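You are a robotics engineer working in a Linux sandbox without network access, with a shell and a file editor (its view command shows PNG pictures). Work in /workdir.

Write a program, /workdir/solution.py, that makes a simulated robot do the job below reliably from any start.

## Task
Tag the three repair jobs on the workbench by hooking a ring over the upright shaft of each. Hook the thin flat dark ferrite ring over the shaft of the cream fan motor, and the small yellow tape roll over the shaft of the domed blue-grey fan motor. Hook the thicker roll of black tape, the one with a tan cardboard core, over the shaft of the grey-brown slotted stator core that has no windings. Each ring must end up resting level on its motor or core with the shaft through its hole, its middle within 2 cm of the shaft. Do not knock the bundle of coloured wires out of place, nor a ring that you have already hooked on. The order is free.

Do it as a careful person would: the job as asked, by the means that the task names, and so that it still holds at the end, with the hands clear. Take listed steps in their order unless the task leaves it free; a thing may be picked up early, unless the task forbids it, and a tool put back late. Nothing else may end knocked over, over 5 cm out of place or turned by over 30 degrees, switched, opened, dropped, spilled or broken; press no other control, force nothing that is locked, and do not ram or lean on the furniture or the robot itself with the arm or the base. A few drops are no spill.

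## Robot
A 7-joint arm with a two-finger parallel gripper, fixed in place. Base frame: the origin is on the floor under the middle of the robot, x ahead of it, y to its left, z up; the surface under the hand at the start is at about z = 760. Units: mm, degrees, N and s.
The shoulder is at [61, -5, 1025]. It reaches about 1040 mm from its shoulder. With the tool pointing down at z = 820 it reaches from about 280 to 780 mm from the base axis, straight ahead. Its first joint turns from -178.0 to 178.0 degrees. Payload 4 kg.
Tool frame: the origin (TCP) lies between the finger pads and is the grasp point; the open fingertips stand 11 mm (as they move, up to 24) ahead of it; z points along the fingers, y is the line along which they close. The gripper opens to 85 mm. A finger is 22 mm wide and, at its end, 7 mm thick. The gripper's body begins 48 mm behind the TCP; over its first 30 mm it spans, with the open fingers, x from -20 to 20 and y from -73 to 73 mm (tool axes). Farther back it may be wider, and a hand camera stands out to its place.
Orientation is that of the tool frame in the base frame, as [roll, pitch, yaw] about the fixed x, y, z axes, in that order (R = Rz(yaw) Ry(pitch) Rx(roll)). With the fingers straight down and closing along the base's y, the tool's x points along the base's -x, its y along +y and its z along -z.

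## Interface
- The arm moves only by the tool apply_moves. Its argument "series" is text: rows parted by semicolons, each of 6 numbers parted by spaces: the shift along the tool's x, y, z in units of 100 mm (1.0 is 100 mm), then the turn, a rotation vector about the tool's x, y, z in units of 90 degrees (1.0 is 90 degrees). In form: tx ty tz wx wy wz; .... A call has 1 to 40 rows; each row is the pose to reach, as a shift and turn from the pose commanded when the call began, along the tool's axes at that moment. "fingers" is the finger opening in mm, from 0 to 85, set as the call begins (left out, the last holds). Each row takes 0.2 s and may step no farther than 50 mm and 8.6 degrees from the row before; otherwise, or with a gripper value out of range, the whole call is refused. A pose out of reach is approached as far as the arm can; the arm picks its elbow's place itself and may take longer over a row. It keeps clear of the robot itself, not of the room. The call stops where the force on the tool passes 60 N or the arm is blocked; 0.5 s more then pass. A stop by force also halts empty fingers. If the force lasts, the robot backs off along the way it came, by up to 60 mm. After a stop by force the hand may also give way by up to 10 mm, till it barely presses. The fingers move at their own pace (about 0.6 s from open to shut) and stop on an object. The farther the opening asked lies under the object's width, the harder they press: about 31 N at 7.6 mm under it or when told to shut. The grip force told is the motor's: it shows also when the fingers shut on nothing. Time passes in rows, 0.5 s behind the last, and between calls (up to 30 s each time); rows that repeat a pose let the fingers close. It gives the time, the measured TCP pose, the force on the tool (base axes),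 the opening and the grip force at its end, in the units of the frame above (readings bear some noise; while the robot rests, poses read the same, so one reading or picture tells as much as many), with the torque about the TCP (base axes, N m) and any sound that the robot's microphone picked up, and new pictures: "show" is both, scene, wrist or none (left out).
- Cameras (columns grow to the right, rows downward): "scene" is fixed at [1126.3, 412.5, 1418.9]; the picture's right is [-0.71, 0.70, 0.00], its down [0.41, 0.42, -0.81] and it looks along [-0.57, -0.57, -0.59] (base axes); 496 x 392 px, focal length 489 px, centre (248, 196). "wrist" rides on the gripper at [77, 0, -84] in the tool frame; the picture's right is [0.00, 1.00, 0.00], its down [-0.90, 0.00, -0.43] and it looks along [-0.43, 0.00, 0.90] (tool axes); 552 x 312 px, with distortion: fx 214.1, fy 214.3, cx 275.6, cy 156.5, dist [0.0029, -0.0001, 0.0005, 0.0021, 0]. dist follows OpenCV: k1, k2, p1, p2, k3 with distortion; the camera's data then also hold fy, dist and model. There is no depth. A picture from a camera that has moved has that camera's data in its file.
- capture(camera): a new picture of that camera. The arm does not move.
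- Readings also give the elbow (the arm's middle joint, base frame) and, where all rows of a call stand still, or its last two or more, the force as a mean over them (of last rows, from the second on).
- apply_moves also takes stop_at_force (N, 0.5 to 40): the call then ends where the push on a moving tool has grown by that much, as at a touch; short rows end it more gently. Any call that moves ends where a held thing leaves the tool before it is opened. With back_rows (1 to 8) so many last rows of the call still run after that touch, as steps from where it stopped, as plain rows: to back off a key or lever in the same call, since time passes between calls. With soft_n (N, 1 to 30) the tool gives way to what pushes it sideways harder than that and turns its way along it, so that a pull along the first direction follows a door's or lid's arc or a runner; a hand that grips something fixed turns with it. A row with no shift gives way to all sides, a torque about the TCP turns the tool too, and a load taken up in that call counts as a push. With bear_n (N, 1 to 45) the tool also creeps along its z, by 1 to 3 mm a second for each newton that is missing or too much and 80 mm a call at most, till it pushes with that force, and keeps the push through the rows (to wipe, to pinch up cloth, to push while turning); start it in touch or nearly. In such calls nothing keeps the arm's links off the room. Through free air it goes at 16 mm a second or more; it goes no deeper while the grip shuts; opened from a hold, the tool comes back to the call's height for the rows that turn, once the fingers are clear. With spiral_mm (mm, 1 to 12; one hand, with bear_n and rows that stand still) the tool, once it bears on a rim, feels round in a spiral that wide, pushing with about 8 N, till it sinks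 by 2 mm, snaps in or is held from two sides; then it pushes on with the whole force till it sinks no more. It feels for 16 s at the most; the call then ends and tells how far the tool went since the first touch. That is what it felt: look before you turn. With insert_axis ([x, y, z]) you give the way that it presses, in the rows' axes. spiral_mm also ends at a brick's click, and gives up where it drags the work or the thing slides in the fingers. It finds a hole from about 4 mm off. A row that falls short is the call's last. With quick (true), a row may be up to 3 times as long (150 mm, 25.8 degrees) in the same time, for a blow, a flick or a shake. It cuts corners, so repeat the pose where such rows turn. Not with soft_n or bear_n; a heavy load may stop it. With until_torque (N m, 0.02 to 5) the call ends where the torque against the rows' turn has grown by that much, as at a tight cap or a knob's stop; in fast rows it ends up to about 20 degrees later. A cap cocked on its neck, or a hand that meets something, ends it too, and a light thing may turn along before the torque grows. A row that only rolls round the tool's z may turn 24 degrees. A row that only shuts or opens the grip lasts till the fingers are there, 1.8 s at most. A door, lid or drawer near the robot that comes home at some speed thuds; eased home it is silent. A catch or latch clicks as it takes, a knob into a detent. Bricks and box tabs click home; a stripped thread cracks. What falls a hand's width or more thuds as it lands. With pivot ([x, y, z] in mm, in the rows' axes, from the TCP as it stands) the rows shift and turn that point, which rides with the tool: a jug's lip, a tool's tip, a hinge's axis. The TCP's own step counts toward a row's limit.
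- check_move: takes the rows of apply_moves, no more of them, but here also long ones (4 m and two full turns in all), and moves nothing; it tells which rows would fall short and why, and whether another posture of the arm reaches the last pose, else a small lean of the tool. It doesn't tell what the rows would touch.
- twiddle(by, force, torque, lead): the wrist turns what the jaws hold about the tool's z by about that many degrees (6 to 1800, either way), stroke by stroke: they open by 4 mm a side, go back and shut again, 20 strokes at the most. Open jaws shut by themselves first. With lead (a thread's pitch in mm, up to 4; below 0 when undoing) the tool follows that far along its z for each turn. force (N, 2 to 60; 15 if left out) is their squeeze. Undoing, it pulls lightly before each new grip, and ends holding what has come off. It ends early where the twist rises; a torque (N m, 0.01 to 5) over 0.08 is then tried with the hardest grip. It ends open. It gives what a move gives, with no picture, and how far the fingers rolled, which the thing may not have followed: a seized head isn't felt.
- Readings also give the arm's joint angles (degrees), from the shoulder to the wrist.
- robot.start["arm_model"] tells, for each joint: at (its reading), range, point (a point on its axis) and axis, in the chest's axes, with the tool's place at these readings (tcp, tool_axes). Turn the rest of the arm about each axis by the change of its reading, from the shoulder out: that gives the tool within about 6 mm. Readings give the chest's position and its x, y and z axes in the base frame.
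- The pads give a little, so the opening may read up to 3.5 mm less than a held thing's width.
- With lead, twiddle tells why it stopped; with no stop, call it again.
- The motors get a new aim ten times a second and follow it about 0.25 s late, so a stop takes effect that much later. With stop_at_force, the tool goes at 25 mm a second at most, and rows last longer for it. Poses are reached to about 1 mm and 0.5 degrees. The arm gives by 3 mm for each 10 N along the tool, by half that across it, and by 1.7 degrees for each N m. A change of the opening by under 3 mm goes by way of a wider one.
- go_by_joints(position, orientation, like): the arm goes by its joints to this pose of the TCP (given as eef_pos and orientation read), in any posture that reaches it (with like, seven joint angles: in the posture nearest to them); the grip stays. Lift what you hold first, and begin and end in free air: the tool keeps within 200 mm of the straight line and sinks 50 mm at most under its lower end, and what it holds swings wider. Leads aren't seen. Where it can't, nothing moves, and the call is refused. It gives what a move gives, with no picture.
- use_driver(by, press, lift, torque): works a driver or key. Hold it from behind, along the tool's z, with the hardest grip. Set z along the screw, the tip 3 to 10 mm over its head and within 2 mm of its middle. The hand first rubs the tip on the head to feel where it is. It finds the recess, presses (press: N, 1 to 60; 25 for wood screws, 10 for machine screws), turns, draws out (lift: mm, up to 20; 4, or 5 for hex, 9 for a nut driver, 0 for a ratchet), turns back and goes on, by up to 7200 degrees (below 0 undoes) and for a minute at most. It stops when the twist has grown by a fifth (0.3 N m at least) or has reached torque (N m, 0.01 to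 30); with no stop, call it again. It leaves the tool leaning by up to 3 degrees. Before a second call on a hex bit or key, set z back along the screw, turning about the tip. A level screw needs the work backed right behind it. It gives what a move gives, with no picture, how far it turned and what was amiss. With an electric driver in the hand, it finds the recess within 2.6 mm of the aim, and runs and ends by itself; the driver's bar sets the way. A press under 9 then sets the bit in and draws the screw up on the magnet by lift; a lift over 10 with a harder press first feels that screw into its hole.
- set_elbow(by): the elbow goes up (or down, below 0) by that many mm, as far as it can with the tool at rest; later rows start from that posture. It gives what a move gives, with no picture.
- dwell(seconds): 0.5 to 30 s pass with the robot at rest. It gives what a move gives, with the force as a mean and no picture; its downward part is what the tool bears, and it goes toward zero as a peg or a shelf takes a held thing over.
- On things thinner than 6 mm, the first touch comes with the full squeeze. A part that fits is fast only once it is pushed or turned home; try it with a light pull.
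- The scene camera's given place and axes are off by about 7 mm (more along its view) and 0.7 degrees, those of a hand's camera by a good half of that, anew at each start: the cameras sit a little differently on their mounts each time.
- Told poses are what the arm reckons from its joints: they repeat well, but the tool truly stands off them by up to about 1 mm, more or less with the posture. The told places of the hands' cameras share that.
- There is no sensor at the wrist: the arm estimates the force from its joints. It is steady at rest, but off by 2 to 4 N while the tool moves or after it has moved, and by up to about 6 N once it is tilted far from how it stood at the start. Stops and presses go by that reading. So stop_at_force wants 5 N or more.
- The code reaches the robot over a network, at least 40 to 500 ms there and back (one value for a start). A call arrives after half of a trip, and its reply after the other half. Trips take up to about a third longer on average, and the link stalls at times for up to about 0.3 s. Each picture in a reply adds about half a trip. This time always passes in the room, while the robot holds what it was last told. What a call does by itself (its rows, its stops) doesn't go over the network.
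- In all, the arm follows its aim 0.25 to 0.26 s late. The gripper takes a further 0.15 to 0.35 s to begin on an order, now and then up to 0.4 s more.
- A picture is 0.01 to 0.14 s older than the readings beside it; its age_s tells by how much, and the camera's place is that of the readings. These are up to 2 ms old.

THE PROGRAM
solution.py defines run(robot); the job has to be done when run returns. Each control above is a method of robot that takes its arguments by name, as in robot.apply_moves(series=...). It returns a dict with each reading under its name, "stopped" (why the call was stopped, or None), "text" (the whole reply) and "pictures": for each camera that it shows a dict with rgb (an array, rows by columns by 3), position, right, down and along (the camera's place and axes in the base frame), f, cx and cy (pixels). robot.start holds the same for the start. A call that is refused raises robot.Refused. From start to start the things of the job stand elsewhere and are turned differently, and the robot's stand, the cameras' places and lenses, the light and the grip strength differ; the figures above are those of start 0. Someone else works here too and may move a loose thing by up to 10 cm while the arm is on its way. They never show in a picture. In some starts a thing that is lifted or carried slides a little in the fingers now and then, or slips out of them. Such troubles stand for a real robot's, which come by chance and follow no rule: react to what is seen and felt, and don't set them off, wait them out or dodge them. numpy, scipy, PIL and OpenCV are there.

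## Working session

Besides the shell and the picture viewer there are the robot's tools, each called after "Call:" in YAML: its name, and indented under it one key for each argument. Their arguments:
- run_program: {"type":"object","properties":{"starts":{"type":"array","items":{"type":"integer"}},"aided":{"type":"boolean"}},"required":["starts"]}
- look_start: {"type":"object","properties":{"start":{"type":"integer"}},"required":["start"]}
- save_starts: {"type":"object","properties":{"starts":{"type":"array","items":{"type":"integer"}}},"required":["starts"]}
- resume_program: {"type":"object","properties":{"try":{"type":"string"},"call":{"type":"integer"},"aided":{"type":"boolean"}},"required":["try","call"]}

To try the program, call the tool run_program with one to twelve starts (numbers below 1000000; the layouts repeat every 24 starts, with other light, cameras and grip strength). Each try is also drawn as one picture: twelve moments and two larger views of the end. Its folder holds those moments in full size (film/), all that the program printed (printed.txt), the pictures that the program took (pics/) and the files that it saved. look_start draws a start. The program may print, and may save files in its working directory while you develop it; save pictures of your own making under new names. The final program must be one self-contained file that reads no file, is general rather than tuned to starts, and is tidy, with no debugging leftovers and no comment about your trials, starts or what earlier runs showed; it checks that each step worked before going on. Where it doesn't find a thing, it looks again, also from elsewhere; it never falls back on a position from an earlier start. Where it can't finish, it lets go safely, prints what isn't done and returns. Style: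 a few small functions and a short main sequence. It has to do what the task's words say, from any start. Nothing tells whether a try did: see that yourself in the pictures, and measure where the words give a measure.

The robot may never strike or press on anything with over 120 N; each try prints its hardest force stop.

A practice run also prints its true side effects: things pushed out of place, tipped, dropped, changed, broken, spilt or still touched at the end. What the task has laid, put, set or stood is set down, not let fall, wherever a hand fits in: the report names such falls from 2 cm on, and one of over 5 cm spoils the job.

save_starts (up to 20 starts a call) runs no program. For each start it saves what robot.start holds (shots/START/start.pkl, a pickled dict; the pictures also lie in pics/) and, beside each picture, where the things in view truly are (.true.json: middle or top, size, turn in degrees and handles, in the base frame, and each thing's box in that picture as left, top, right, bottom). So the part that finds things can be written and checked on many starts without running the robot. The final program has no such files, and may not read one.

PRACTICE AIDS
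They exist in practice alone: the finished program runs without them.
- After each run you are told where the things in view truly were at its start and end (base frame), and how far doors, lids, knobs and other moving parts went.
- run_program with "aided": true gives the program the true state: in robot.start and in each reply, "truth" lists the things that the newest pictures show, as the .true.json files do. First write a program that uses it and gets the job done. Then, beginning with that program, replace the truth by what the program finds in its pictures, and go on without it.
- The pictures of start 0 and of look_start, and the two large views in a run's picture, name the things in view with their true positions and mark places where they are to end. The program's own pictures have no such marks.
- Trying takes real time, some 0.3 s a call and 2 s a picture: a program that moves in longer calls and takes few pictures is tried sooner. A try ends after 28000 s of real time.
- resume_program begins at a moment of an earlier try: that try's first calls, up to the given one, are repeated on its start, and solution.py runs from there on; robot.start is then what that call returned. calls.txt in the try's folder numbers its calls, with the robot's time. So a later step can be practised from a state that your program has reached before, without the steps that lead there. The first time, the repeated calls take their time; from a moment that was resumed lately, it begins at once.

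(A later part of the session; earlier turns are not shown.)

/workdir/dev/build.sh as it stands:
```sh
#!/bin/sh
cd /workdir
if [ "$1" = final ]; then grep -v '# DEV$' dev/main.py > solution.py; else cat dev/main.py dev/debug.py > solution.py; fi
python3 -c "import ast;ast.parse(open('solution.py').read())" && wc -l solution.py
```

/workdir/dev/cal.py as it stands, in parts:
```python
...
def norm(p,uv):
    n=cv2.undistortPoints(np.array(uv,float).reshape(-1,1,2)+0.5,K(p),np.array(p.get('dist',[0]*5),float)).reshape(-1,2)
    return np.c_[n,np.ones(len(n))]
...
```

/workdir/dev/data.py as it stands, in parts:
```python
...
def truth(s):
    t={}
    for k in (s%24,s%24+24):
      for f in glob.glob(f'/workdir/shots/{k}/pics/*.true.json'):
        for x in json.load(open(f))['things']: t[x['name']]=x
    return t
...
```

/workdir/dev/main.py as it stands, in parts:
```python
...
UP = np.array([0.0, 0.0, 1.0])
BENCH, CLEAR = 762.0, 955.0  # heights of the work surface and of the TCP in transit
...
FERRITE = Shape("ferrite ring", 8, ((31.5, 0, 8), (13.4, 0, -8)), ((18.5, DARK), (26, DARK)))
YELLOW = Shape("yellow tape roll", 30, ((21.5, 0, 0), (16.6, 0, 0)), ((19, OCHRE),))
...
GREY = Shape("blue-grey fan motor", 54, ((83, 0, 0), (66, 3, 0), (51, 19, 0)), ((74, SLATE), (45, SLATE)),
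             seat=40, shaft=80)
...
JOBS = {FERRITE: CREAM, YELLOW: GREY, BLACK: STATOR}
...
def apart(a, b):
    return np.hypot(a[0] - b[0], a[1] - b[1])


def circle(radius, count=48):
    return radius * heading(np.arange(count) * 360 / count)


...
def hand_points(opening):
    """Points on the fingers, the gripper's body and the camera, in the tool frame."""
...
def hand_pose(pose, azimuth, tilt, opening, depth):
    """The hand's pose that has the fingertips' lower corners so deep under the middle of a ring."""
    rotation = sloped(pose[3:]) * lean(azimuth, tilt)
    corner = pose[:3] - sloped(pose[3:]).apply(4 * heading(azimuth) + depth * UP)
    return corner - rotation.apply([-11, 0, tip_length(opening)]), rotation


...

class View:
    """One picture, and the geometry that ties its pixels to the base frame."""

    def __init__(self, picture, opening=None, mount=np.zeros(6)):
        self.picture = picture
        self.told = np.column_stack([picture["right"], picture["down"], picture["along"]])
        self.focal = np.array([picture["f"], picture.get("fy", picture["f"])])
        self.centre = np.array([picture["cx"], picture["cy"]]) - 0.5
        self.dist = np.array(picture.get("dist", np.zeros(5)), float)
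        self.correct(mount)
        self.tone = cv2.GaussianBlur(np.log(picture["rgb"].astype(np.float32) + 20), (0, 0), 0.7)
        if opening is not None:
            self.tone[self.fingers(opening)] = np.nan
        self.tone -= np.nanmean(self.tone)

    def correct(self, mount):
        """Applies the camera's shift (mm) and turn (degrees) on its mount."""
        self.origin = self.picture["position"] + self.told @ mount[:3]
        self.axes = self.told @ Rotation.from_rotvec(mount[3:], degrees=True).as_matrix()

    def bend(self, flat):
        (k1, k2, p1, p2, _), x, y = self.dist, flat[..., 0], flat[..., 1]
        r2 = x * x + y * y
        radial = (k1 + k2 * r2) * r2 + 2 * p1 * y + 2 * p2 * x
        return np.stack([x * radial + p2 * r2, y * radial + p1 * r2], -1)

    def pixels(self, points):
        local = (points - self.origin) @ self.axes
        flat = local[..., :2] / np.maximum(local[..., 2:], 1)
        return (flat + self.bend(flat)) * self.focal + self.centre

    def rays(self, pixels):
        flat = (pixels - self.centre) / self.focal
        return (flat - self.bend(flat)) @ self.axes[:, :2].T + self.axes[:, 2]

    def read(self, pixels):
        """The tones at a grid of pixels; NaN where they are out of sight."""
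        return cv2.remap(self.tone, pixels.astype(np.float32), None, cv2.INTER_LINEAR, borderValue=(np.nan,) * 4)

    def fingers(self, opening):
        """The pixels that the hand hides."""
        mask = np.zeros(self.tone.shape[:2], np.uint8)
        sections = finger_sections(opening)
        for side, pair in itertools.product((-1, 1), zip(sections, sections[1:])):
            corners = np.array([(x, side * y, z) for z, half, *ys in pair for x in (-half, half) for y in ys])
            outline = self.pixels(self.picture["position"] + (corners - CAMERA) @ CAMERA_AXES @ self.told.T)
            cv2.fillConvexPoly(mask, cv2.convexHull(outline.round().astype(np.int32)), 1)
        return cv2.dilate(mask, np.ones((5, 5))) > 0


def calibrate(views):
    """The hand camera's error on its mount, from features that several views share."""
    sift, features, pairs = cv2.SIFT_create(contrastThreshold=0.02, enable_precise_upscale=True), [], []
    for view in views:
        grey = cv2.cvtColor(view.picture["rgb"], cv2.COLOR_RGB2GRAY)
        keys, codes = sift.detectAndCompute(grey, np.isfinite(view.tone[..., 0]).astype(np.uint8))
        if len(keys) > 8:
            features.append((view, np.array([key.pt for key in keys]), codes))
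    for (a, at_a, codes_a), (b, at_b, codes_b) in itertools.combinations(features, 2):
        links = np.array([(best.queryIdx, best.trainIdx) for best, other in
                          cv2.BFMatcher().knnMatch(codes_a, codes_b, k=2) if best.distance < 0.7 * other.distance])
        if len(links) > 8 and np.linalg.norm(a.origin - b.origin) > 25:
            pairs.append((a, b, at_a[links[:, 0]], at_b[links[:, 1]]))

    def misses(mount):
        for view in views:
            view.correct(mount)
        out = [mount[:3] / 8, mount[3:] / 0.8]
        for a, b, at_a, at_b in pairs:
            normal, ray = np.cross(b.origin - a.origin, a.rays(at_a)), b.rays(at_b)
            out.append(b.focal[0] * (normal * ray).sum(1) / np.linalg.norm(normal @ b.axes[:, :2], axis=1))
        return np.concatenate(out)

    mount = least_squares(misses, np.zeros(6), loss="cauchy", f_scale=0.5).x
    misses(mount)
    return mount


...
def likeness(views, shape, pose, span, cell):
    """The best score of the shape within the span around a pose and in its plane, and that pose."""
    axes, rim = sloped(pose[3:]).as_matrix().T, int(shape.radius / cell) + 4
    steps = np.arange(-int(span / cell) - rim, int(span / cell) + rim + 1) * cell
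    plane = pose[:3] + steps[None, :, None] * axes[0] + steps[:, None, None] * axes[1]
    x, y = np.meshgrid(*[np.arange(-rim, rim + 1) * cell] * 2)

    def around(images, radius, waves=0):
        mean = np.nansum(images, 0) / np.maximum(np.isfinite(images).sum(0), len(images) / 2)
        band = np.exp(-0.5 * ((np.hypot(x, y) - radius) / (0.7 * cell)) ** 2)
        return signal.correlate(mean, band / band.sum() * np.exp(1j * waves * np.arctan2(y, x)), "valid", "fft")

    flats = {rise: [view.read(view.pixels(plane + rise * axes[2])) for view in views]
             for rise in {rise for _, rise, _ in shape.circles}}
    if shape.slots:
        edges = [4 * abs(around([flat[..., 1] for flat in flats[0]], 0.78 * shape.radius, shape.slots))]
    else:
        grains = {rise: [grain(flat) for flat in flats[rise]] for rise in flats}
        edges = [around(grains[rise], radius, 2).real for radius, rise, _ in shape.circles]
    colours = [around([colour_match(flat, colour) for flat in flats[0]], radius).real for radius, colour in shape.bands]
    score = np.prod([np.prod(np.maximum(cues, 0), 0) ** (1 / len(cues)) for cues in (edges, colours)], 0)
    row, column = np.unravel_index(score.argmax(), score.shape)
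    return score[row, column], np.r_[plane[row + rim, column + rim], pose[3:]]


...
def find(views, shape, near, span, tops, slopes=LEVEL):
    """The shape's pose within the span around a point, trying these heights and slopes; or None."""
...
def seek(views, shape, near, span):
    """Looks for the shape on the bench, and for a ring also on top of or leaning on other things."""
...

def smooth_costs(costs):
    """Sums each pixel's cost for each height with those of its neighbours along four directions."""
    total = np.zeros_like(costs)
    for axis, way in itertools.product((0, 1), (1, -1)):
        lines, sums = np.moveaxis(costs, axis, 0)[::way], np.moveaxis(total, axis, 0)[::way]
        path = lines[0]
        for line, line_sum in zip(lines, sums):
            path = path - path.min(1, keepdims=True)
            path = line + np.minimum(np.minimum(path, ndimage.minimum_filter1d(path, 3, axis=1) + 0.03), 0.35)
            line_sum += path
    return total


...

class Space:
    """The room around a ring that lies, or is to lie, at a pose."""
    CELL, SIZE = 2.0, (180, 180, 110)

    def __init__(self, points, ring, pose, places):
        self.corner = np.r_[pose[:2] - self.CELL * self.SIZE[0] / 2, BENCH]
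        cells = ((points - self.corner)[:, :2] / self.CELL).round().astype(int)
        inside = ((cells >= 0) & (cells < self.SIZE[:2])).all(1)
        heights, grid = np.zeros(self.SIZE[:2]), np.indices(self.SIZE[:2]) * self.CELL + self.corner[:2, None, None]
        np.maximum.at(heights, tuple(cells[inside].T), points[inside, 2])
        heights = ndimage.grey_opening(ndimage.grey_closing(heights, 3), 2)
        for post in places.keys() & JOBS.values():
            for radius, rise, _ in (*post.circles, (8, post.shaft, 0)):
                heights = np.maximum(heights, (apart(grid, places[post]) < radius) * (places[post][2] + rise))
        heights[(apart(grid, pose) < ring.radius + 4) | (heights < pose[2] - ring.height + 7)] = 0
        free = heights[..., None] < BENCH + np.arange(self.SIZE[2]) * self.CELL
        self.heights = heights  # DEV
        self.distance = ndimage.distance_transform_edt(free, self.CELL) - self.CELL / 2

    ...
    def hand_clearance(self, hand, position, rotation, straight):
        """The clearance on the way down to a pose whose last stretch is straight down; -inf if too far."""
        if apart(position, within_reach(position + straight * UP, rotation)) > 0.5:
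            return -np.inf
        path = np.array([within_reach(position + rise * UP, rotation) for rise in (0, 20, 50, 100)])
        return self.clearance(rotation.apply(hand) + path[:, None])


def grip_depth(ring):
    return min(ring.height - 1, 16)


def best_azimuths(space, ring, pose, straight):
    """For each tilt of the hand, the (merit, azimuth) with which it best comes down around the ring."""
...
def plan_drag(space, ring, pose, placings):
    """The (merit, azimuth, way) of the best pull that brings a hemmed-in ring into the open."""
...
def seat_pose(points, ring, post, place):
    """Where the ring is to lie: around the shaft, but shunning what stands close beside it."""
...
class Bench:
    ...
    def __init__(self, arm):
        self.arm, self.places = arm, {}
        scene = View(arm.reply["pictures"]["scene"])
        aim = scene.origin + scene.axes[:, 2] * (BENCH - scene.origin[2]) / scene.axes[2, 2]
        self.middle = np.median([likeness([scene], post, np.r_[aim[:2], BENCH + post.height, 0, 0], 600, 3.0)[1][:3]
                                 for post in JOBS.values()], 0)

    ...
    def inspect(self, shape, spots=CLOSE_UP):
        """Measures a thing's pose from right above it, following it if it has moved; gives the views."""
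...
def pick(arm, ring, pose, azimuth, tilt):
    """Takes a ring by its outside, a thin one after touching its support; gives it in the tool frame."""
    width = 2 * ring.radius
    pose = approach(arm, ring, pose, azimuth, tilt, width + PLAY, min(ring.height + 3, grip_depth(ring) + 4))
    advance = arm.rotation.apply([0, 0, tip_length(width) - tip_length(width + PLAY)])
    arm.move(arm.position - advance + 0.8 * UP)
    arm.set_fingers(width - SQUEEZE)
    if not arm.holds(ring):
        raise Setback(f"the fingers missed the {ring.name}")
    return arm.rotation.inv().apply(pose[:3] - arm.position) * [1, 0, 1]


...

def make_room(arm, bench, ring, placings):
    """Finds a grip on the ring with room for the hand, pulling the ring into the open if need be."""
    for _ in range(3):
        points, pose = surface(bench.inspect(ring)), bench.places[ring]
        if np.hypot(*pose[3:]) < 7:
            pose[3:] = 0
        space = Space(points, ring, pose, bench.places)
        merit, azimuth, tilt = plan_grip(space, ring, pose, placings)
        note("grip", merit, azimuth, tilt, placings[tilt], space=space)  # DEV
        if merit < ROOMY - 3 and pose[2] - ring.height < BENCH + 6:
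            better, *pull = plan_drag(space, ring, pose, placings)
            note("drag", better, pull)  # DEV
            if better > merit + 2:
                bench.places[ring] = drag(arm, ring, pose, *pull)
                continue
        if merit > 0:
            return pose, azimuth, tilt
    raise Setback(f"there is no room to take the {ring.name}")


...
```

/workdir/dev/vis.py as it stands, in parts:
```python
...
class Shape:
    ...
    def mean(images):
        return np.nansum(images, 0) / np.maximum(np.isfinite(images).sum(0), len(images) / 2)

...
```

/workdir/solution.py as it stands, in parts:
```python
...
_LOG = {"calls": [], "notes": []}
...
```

View /workdir/v/a.png

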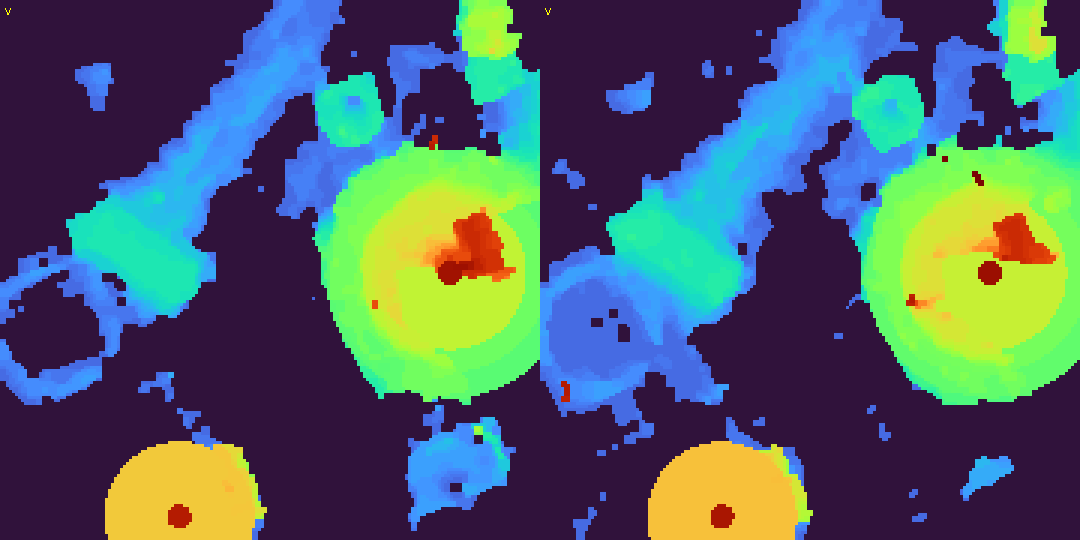

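```bash
cd /workdir; python3 - <<'E'
import re
s=open('dev/main.py').read()
a=s.index('class View:'); b=s.index('    def fingers(self, opening):')
s=s[:a]+'''class View:
    """One picture without its lens distortion, and the geometry that ties it to the base frame."""

    def __init__(self, picture, opening=None, mount=np.zeros(6)):
        self.position = np.array(picture["position"])
        self.told = np.column_stack([picture["right"], picture["down"], picture["along"]])
        self.lens = np.array([[picture["f"], 0, picture["cx"] - 0.5],
                              [0, picture.get("fy", picture["f"]), picture["cy"] - 0.5], [0, 0, 1]])
        maps = cv2.initUndistortRectifyMap(self.lens, np.array(picture.get("dist", np.zeros(5)), float), None,
                                           self.lens, picture["rgb"].shape[1::-1], cv2.CV_32FC1)
        self.rgb = cv2.remap(picture["rgb"], *maps, cv2.INTER_CUBIC, borderMode=cv2.BORDER_REPLICATE)
        self.correct(mount)
        self.tone = cv2.GaussianBlur(np.log(self.rgb.astype(np.float32) + 20), (0, 0), 0.7)
        if opening is not None:
            self.tone[self.fingers(opening)] = np.nan
        self.tone -= np.nanmean(self.tone)

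    def correct(self, mount):
        """Applies the camera's shift (mm) and turn (degrees) on its mount."""
        self.origin = self.position + self.told @ mount[:3]
        self.to_image = self.lens @ (self.told @ Rotation.from_rotvec(mount[3:], degrees=True).as_matrix()).T
        self.to_ray = np.linalg.inv(self.to_image)

    def pixels(self, points):
        scaled = (points - self.origin) @ self.to_image.T
        return scaled[..., :2] / np.maximum(scaled[..., 2:], 1)

    def rays(self, pixels):
        return pixels @ self.to_ray[:, :2].T + self.to_ray[:, 2]

    def read(self, pixels):
        """The tones at a grid of pixels; NaN where they are out of sight."""
        return cv2.remap(self.tone, pixels.astype(np.float32), None, cv2.INTER_LINEAR, borderValue=(np.nan,) * 4)

    def warp(self, to_ray, size):
        """The tones on a grid whose (column, row, 1) the matrix turns into rays from this camera."""
        return cv2.warpPerspective(self.tone, self.to_image @ to_ray, size, borderValue=(np.nan,) * 4,
                                   flags=cv2.INTER_LINEAR | cv2.WARP_INVERSE_MAP)

'''+s[b:]
s=s.replace('self.picture["position"] + (corners','self.position + (corners')
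s=s.replace('cv2.cvtColor(view.picture["rgb"]','cv2.cvtColor(view.rgb')
s=s.replace('out.append(b.focal[0] * (normal * ray).sum(1) / np.linalg.norm(normal @ b.axes[:, :2], axis=1))','out.append((normal * ray).sum(1) / np.linalg.norm(normal @ b.to_ray[:, :2], axis=1))')
s=s.replace('''    steps = np.arange(-int(span / cell) - rim, int(span / cell) + rim + 1) * cell
    plane = pose[:3] + steps[None, :, None] * axes[0] + steps[:, None, None] * axes[1]
''','''    half = int(span / cell) + rim
    across, corner = cell * axes[:2].T, pose[:3] - half * cell * (axes[0] + axes[1])
''')
s=s.replace('''[view.read(view.pixels(plane + rise * axes[2])) for view in views]
             for rise in {rise for _, rise, _ in shape.circles}}''','''[view.warp(np.c_[across, corner + rise * axes[2] - view.origin], (2 * half + 1,) * 2)
                    for view in views] for rise in {rise for _, rise, _ in shape.circles}}''')
s=s.replace('np.r_[plane[row + rim, column + rim], pose[3:]]','np.r_[corner + across @ (column + rim, row + rim), pose[3:]]')
s=s.replace('aim = scene.origin + scene.axes[:, 2] * (BENCH - scene.origin[2]) / scene.axes[2, 2]','aim = scene.origin + scene.told[:, 2] * (BENCH - scene.origin[2]) / scene.told[2, 2]')
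open('dev/main.py','w').write(s)
E
sh dev/build.sh
cat > dev/t7.py <<'E'
import sys,time; sys.path.insert(0,'dev'); sys.path.insert(0,'.')
from solution import *; import solution as S; from data import *
def smooth2(costs, tone, P1, P2, e0):
    total = np.zeros_like(costs)
    for axis, way in itertools.product((0, 1), (1, -1)):
        lines, sums, tones = (np.moveaxis(a, axis, 0)[::way] for a in (costs, total, tone))
        jumps = P1*2 + P2 * np.exp(-abs(np.diff(tones, axis=0, prepend=tones[:1])).sum(2, keepdims=True) / e0)
        path = lines[0]
        for line, line_sum, jump in zip(lines, sums, jumps):
            path = path - path.min(1, keepdims=True)
            path = line + np.minimum(np.minimum(path, cv2.erode(path, np.ones((1, 3))) + P1), jump)
            line_sum += path
    return total
def surf(views, clip=.08, sig=8, bias=0.0, P1=.03, P2=.6, e0=.15, k=2, box=3, cap=.2):
    first, levels = views[0], np.arange(BENCH - 5, BENCH + 145, 2.5)
    size=first.tone.shape[1::-1]
    def cost(view, level):
        gap = view.warp((np.eye(3) + np.outer(first.origin - view.origin, UP) / (level - first.origin[2])) @ first.to_ray, size) - first.tone
        gap -= cv2.blur(np.clip(np.nan_to_num(gap), -clip, clip), (sig*3+1,)*2)
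        return cv2.blur(np.minimum(np.nan_to_num(abs(gap) @ np.ones(3,'f4'), nan=.15), cap), (box, box))
    costs = np.stack([np.sort([cost(v, l) for v in views[1:]], 0)[:k].mean(0) + np.float32(bias*(l>BENCH+4)) for l in levels], -1)
    Z = ndimage.median_filter(levels[smooth2(costs, np.nan_to_num(first.tone), P1, P2, e0).argmin(2)], 3)
    rays = first.rays(np.moveaxis(np.indices(size).T,-1,-1))
    P = first.origin + rays * ((Z - first.origin[2]) / rays[..., 2])[..., None]
    ok = (np.sum([np.isfinite(v.read(v.pixels(P))[...,0]) for v in views[1:]],0)>1) & np.isfinite(first.tone[...,0])
    return P[ok]
if __name__=='__main__':
  VAR=eval(sys.argv[1]); rows=[]
  for s in (3,23,14):
    L=log(f'007_start{s}'); V=[View(l['pictures']['wrist'],l['gripper_width']) for l in L]
    m=calibrate(V[:7]); V=[View(l['pictures']['wrist'],l['gripper_width'],m) for l in L]; T=truth(s)
    g=find(V[:7],GREY,T['grey fan motor']['centre'],20,[816])
    pose=find(V[7:12],FERRITE,T['ferrite ring']['centre'],20,[771]); pose[3:]=0; row=[]
    for kw in VAR:
        t=time.time(); pts=surf(V[7:12],**kw); t=time.time()-t
        sp=Space(pts,FERRITE,pose,{})
        im=cv2.resize(cv2.applyColorMap(np.clip((sp.heights[::-1, ::-1] - 750) * 1.7, 0, 255).astype("u1"), cv2.COLORMAP_TURBO),None,fx=3,fy=3,interpolation=0)
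        for c,r in ((g,83),(pose,31.5)): cv2.circle(im,tuple((268.5-1.5*(c-pose)[[1,0]]).round().astype(int)),int(r*1.5),(255,255,255),1)
        row.append(im[90:450,70:470])
    rows.append(np.hstack(row))
  print(t); cv2.imwrite('v/a.png',np.vstack(rows))
E
python3 dev/t7.py "[{},dict(bias=.006),dict(bias=.006,box=1,k=3),dict(bias=.012,P2=1.2,k=3)]"
```

```text
719 solution.py
3.1222171783447266
```

View /workdir/v/a.png

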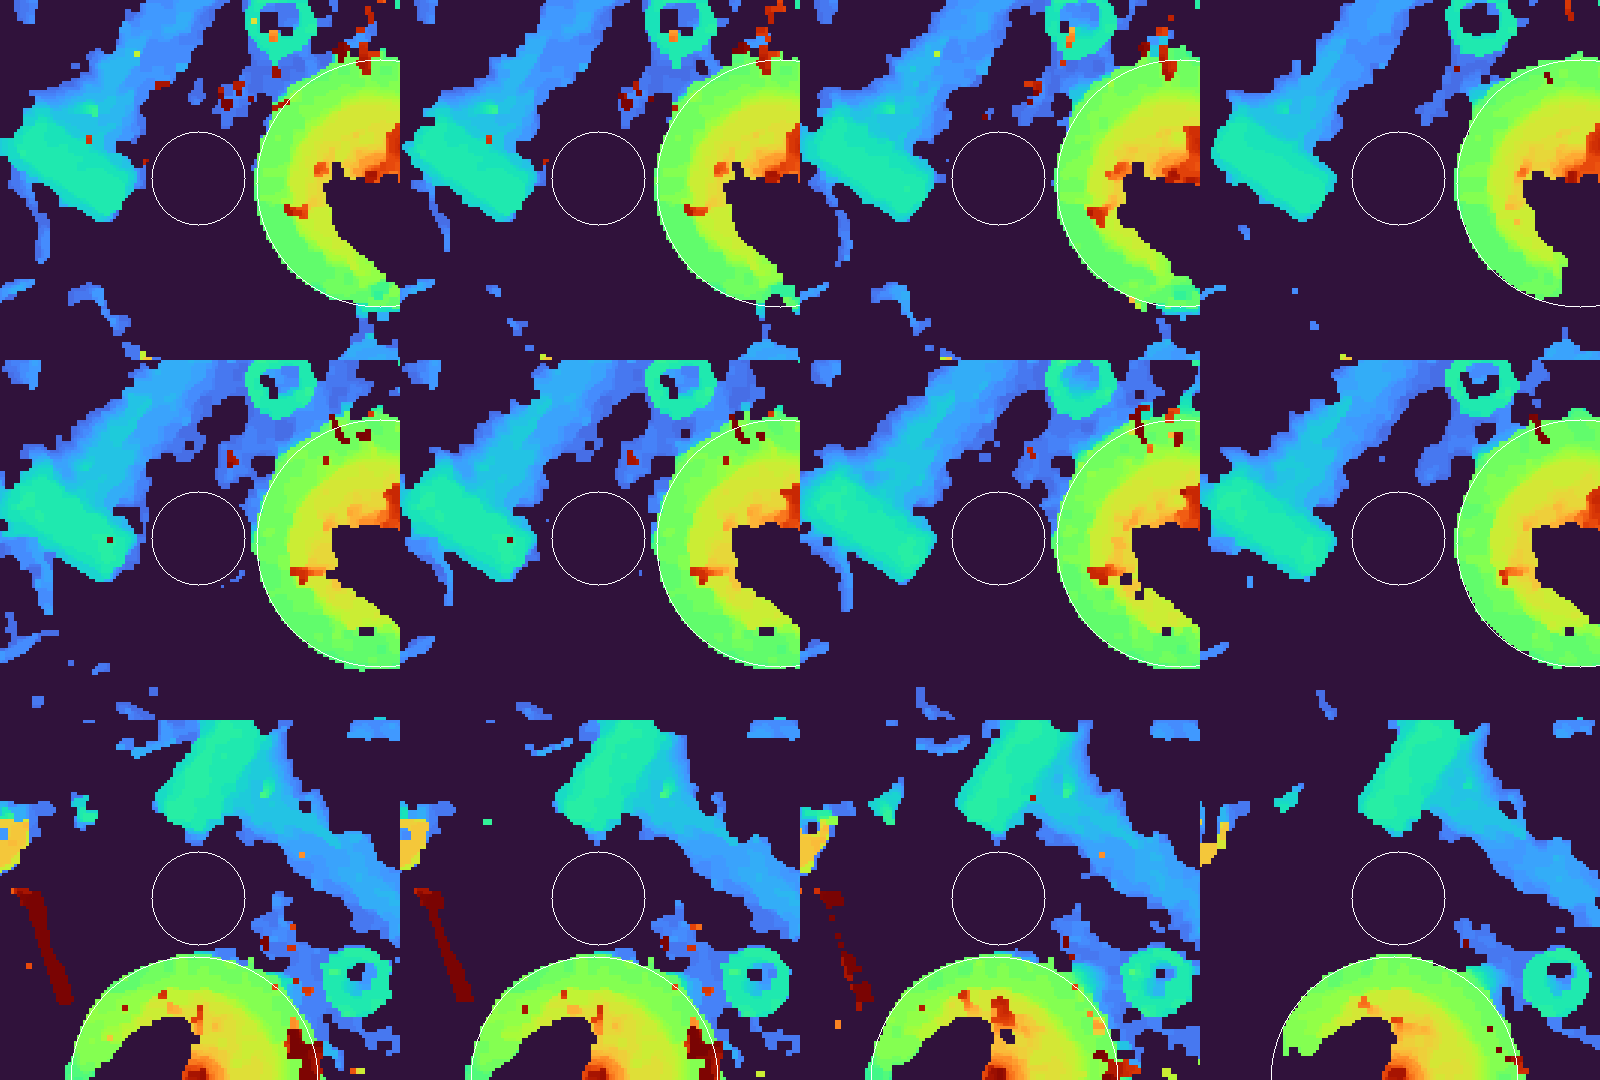

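```bash
cd /workdir; python3 - <<'E'
s=open('dev/main.py').read()
a=s.index('def smooth_costs'); b=s.index('class Space:')
s=s[:a]+'''def smooth_costs(costs, tone):
    """Adds to each pixel's cost for each height those of its neighbours; jumps are cheap at edges."""
    total = np.zeros_like(costs)
    for axis, way in itertools.product((0, 1), (1, -1)):
        lines, sums, tones = (np.moveaxis(array, axis, 0)[::way] for array in (costs, total, tone))
        jumps = 0.1 + 1.2 * np.exp(-abs(np.diff(tones, axis=0, prepend=tones[:1])).sum(2, keepdims=True) / 0.15)
        path = lines[0]
        for line, line_sum, jump in zip(lines, sums, jumps):
            path = path - path.min(1, keepdims=True)
            path = line + np.minimum(np.minimum(path, cv2.erode(path, np.ones((1, 3))) + 0.03), jump)
            line_sum += path
    return total


def surface(views):
    """The points that the first view shows, by stereo with the others."""
    (first, *others), levels = views, np.arange(BENCH - 5, BENCH + 145, 2.5)
    size = first.tone.shape[1::-1]

    def cost(view, level):
        parallax = np.eye(3) + np.outer(first.origin - view.origin, UP) / (level - first.origin[2])
        gap = view.warp(parallax @ first.to_ray, size) - first.tone
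        gap -= cv2.blur(np.clip(np.nan_to_num(gap), -0.08, 0.08), (25, 25))
        return cv2.blur(np.minimum(np.nan_to_num(abs(gap) @ np.ones(3, np.float32), nan=0.15), 0.2), (3, 3))

    costs = np.stack([np.sort([cost(view, level) for view in others], 0)[:-1].mean(0) for level in levels], -1)
    costs[..., levels > BENCH + 4] += 0.01
    best = cv2.filterSpeckles(smooth_costs(costs, np.nan_to_num(first.tone)).argmin(2).astype(np.int16), 0, 80, 2)[0]
    rays = first.rays(np.indices(size).T)
    points = first.origin + rays * ((levels[best] - first.origin[2]) / rays[..., 2])[..., None]
    witnesses = sum(np.isfinite(view.read(view.pixels(points))[..., 0]) for view in others)
    return points[(witnesses > 2) & np.isfinite(first.tone[..., 0])]


'''+s[b:]
open('dev/main.py','w').write(s)
E
sh dev/build.sh
cat > dev/t6.py <<'E'
import sys,time; sys.path.insert(0,'dev'); sys.path.insert(0,'.')
from solution import *; import solution as S; from data import *
np.set_printoptions(suppress=True,precision=2,linewidth=200)
ims=[]
for s in S7:
    L=log(f'007_start{s}'); V=[View(l['pictures']['wrist'],l['gripper_width']) for l in L]
    m=calibrate(V[:7]); V=[View(l['pictures']['wrist'],l['gripper_width'],m) for l in L]; T=truth(s)
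    c=np.array(T['grey fan motor']['centre']); t=time.time()
    places={sh:seek(V[:7],sh,c,350) for sh in (*JOBS,*JOBS.values())}
    for ring,W in ((FERRITE,V[7:12]),(YELLOW,V[12:])):
        pose=find(W,ring,places[ring],20,[places[ring][2]]); pose[3:]=0
        sp=Space(surface(W),ring,pose,places)
        pl={t:(9,0) for t in range(10,41,5)}
        print(s,ring.name[:3],pose[:3],' '.join('%d:%.1f@%.0f'%(t,*v) for t,v in best_azimuths(sp,ring,pose,15).items()), np.array(plan_drag(sp,ring,pose,pl)) if ring is FERRITE else '')
        ims.append(cv2.resize(cv2.applyColorMap(np.clip((sp.heights[::-1, ::-1] - 750) * 1.7, 0, 255).astype("u1"), cv2.COLORMAP_TURBO),None,fx=2,fy=2,interpolation=0))
cv2.imwrite('v/a.png',np.vstack([np.hstack(ims[i:i+4]) for i in range(0,16,4)]))
E
python3 dev/t6.py 2>&1 | sed 's/np.float64//g'
```

```text
721 solution.py
1 fer [ 755.72 -109.56  772.23] 10:4.2@-64 15:8.2@-64 20:7.4@-64 25:6.0@-69 30:5.2@-79 35:5.6@-79 40:3.5@-89 [-inf   0.   0.]
1 yel [ 860.63 -164.35  803.31] 10:-inf@88 15:-inf@88 20:-1.3@-12 25:-1.3@-7 30:-1.9@-12 35:-2.1@-12 40:-2.4@-12 
2 fer [ 753.57 -110.36  771.38] 10:7.6@91 15:7.0@91 20:5.8@-74 25:6.1@-79 30:5.5@-84 35:5.7@-89 40:2.9@-89 [-inf   0.   0.]
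2 yel [ 858.59 -165.11  802.4 ] 10:-inf@88 15:-inf@88 20:-1.3@-7 25:-1.5@-7 30:-1.9@-12 35:-2.1@-12 40:-2.4@-12 
3 fer [754.3  290.18 769.96] 10:-1.4@23 15:-1.1@23 20:0.7@88 25:-0.1@88 30:-1.9@23 35:-2.1@23 40:-2.4@23 [ 5.85  2.68 45.  ]
3 yel [859.04 235.89 800.87] 10:-inf@116 15:-inf@116 20:-inf@116 25:5.4@11 30:2.4@16 35:-1.5@11 40:-2.4@16 
4 fer [805.44  41.25 770.33] 10:-1.4@3 15:3.4@-62 20:5.7@-67 25:4.6@-67 30:3.3@-67 35:1.8@-67 40:-1.3@-67 [-inf   0.   0.]
4 yel [909.78 -13.75 802.62] 10:-inf@99 15:-inf@99 20:-inf@99 25:1.0@-1 30:-0.4@4 35:-1.2@19 40:-1.5@19 
5 fer [753.32 288.85 769.92] 10:-1.4@23 15:2.7@88 20:4.9@93 25:2.5@93 30:-1.9@23 35:-2.1@23 40:-2.4@23 [-inf   0.   0.]
5 yel [858.04 234.17 801.05] 10:-inf@116 15:-inf@116 20:-inf@116 25:4.5@16 30:3.6@21 35:-0.6@36 40:-2.4@16 
13 fer [754.65 240.27 770.7 ] 10:4.5@89 15:7.2@94 20:5.0@94 25:-0.7@-56 30:-1.1@-56 35:-2.1@19 40:-2.4@19 [ 4.39 -0.92 45.  ]
13 yel [859.19 185.65 802.43] 10:-inf@113 15:-inf@113 20:-0.2@23 25:-0.5@23 30:-0.5@23 35:-0.8@23 40:-2.2@23 
14 fer [ 289.97 -755.12  771.89] 10:-inf@27 15:-1.1@-73 20:-1.4@-73 25:-1.6@-73 30:-1.9@-73 35:-2.1@-73 40:-2.4@-73 [  4.8  -93.06  45.  ]
14 yel [ 235.09 -859.98  803.39] 10:-inf@22 15:-inf@22 20:-inf@22 25:-inf@22 30:5.6@-73 35:0.2@-48 40:-2.2@-78 
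23 fer [754.47 341.3  768.59] 10:-inf@126 15:-1.1@26 20:-1.4@26 25:-1.6@26 30:-1.9@26 35:-2.1@26 40:-2.4@26 [ 4.63 -3.83 45.  ]
23 yel [858.78 286.49 802.16] 10:-inf@120 15:-inf@120 20:-inf@120 25:5.3@10 30:4.3@20 35:0.1@15 40:-2.4@20 
```

View /workdir/v/a.png

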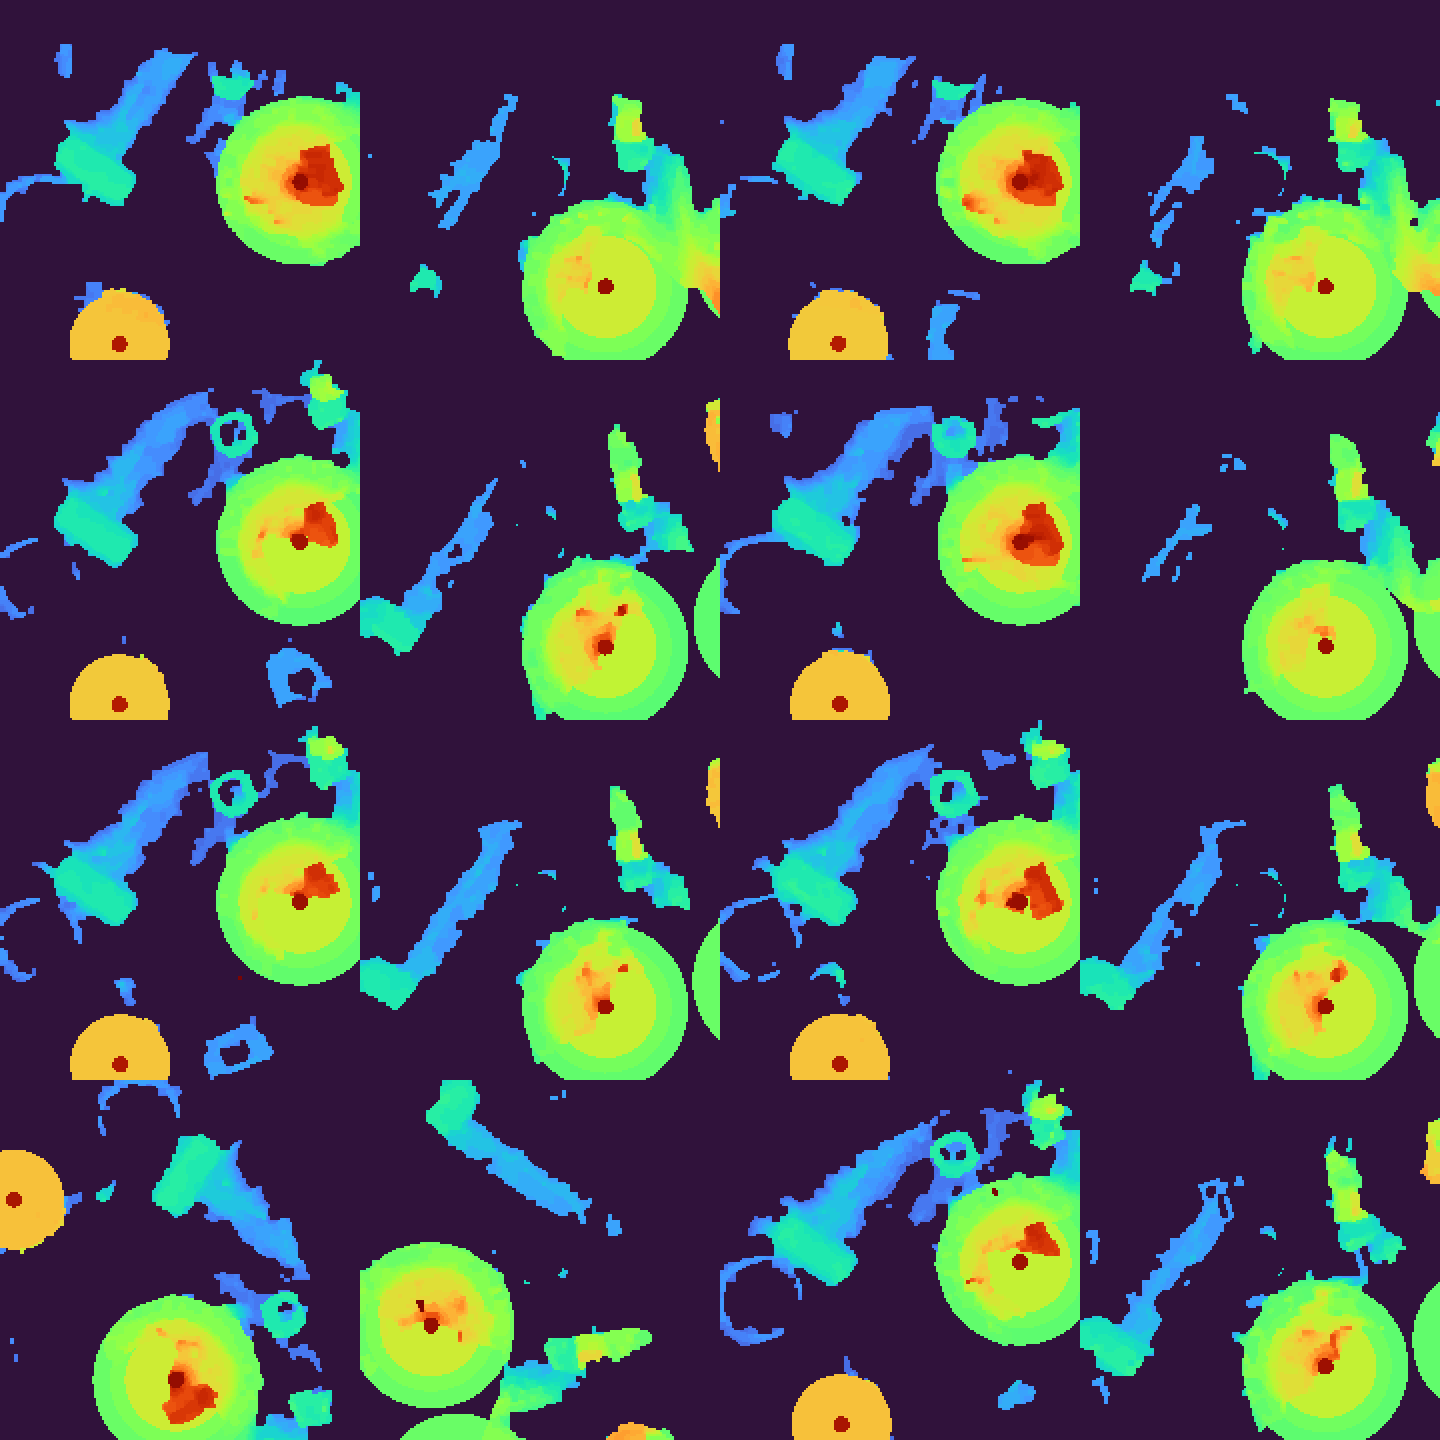

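```bash
cd /workdir; python3 - <<'E'
s=open('dev/main.py').read()
s=s.replace('''        for post in places.keys() & JOBS.values():''','''        heights[apart(grid, pose) < ring.radius + 2 + ring.height / 4] = 0
        for post in places.keys() & JOBS.values():''')
s=s.replace("heights[(apart(grid, pose) < ring.radius + 4) | (heights < pose[2] - ring.height + 7)] = 0","heights[heights < pose[2] - ring.height + 7] = 0")
open('dev/main.py','w').write(s)
E
sh dev/build.sh
cat > dev/t8.py <<'E'
import sys,time; sys.path.insert(0,'dev'); sys.path.insert(0,'.')
from solution import *; import solution as S; from data import *
np.set_printoptions(suppress=True,precision=0,linewidth=200)
L=log('005_start0'); V=[View(l['pictures']['wrist'],l['gripper_width']) for l in L]
m=calibrate(V[:15]+[V[15],V[23],V[24],V[32],V[33],V[41]]); V=[View(l['pictures']['wrist'],l['gripper_width'],m) for l in L]
g=find(V[:5],GREY,[802,-81],20,[816]); y=find(V[5:10],YELLOW,[910,-14],20,[802]); y[3:]=0
pg=surface(V[:5]); py=surface(V[5:10]); print(g,y)
sp=Space(np.vstack([py,pg[apart(pg.T,g)<83]]),YELLOW,y,{GREY:g}); H=hand_points(53)
for t in (25,30,35):
  for az in (-40,-25,-10,0,10,20,35,50):
    p,R=hand_pose(y,az,t,43,16); Q=R.apply(H)+p
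    d=ndimage.map_coordinates(sp.distance,((Q-sp.corner)/2).T,order=1,mode='nearest'); i=d.argmin()
    print(t,az,'%.1f'%d[i],H[i],Q[i],'%.1f'%sp.hand_clearance(H,p,R,15))
seat=seat_pose(pg,YELLOW,GREY,g); s2=Space(pg,YELLOW,seat,{GREY:g}); print(seat,best_azimuths(s2,YELLOW,seat,50),S._LOG['notes'])
cv2.imwrite('v/a.png',np.hstack([cv2.resize(cv2.applyColorMap(np.clip((q.heights[::-1, ::-1] - 750) * 1.7, 0, 255).astype("u1"), cv2.COLORMAP_TURBO),None,fx=4,fy=4,interpolation=0) for q in (sp,s2)]))
E
python3 dev/t8.py 2>&1 | sed 's/np.float64//g'
```

```text
722 solution.py
[802. -81. 815.  -0.   0.] [911. -15. 803.   0.   0.]
25 -40 -1.0 [-11.  42.   9.] [876. -41. 799.] -inf
25 -25 -1.0 [-11.  42.   9.] [884. -49. 799.] -inf
25 -10 0.8 [-19.  54. -17.] [874. -62. 820.] 0.8
25 0 2.9 [-19.  40. -17.] [882. -55. 820.] 2.9
25 10 4.6 [-19.  26. -17.] [887. -46. 820.] 4.6
25 20 8.9 [-19.  24. -22.] [890. -47. 824.] -inf
25 35 15.2 [-19. -20. -26.] [873. -16. 828.] -inf
25 50 7.7 [-19. -26. -17.] [872. -19. 820.] -inf
30 -40 -1.0 [-19.  54. -17.] [853. -36. 818.] -inf
30 -25 -1.0 [-11.  42.   9.] [883. -49. 799.] -1.0
30 -10 -1.0 [-19.  40. -17.] [873. -49. 818.] -1.0
30 0 -0.1 [-19.  56. -22.] [877. -70. 822.] -0.1
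30 10 1.5 [-19.  26. -17.] [885. -46. 818.] 1.5
30 20 5.2 [-19.  24. -22.] [887. -48. 822.] 5.2
30 35 11.8 [-19. -20. -26.] [870. -18. 826.] -inf
30 50 4.8 [-19. -26. -17.] [870. -21. 818.] -inf
35 -40 -1.0 [-11.  52. -13.] [859. -38. 817.] -1.0
35 -25 -1.0 [-19.  40. -17.] [863. -37. 815.] -1.0
35 -10 -1.0 [-11.  48.  -4.] [883. -58. 809.] -1.0
35 0 -1.0 [-19.  40. -17.] [877. -55. 815.] -1.0
35 10 -0.9 [-19.  26. -17.] [882. -47. 815.] -0.9
35 20 1.8 [-19.  24. -22.] [885. -49. 819.] 1.8
35 35 3.2 [ -50.    0. -140.] [805. -89. 898.] 3.2
35 50 2.0 [-19. -24. -22.] [869. -27. 819.] -inf
[800. -76. 885.  -0.   0.] {10: (-inf, (94.14759860548155)), 15: ((-0.7381414612312824), (-45.85240139451845)), 20: ((1.5309982158908106), (-60.85240139451845)), 25: ((4.702230803410194), (-65.85240139451845)), 30: ((6.315991397972799), (-70.85240139451845)), 35: ((7.236470754302866), (-70.85240139451845)), 40: ((7.161690794427296), (-70.85240139451845))} ['#0 find blue-grey fan motor 0.52 0.81 [802.43 -81.13 815.19  -0.01   0.  ]', '#0 find yellow tape roll 0.6 0.98 [910.52 -14.68 803.32   2.34   1.59]', '#0 beside 1123. [-7.81 20.45]']
```

View /workdir/v/a.png

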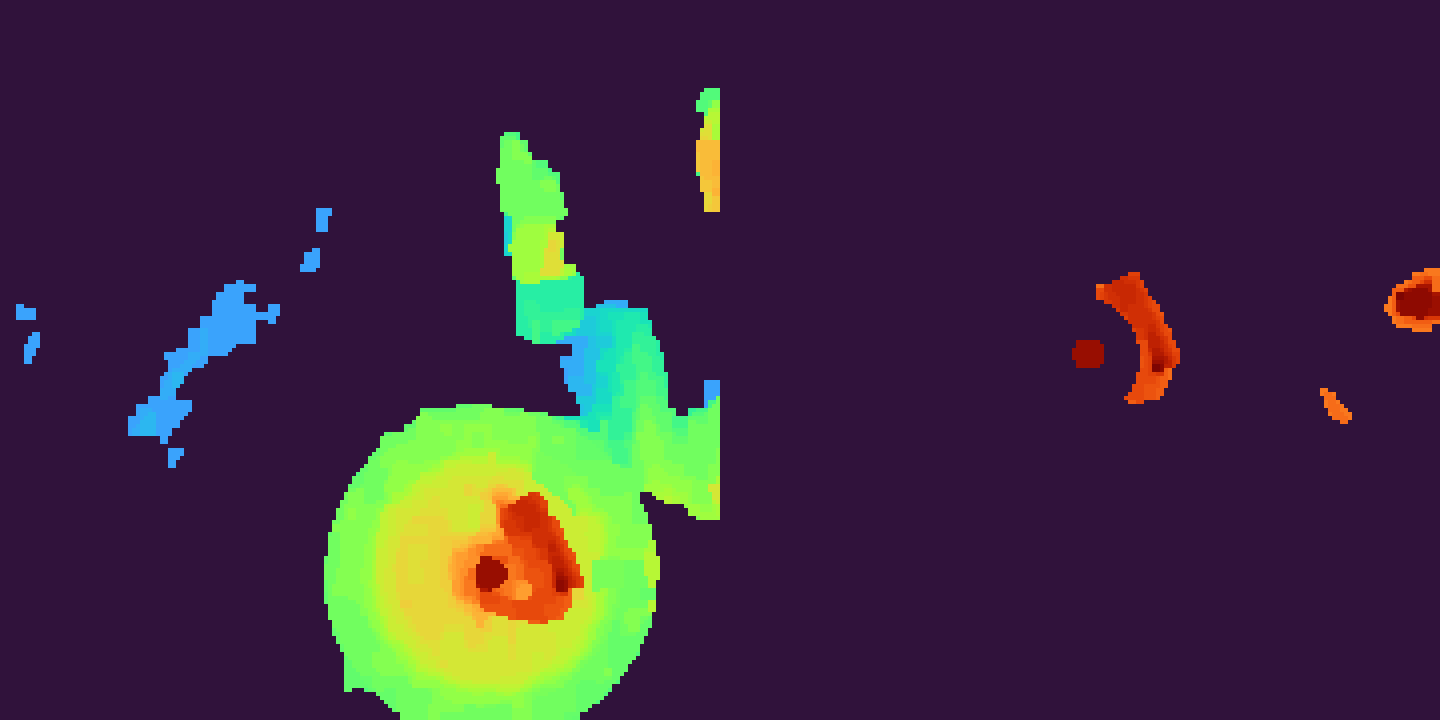

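```bash
cd /workdir; python3 - <<'E'
s=open('dev/main.py').read()
s=s.replace("return min(ring.height - 1, 16)","return min(ring.height - 1, 12)")
s=s.replace("min(ring.height + 3, grip_depth(ring) + 4))","ring.height + 3 if ring.height < 12 else grip_depth(ring) + 1)")
s=s.replace("def make_room(arm, bench, ring, placings):","def make_room(arm, bench, ring, placings, post_points):")
s=s.replace("points, pose = surface(bench.inspect(ring)), bench.places[ring]","points, pose = np.vstack([surface(bench.inspect(ring)), post_points]), bench.places[ring]")
s=s.replace("make_room(arm, bench, ring, placings)\n","make_room(arm, bench, ring, placings, points[apart(points.T, place) < post.radius - 10])\n")
s=s.replace("pose[2] - ring.height < BENCH + 6","pose[2] - ring.height < BENCH + 5")
open('dev/main.py','w').write(s)
E
sh dev/build.sh
```

```text
722 solution.py
```

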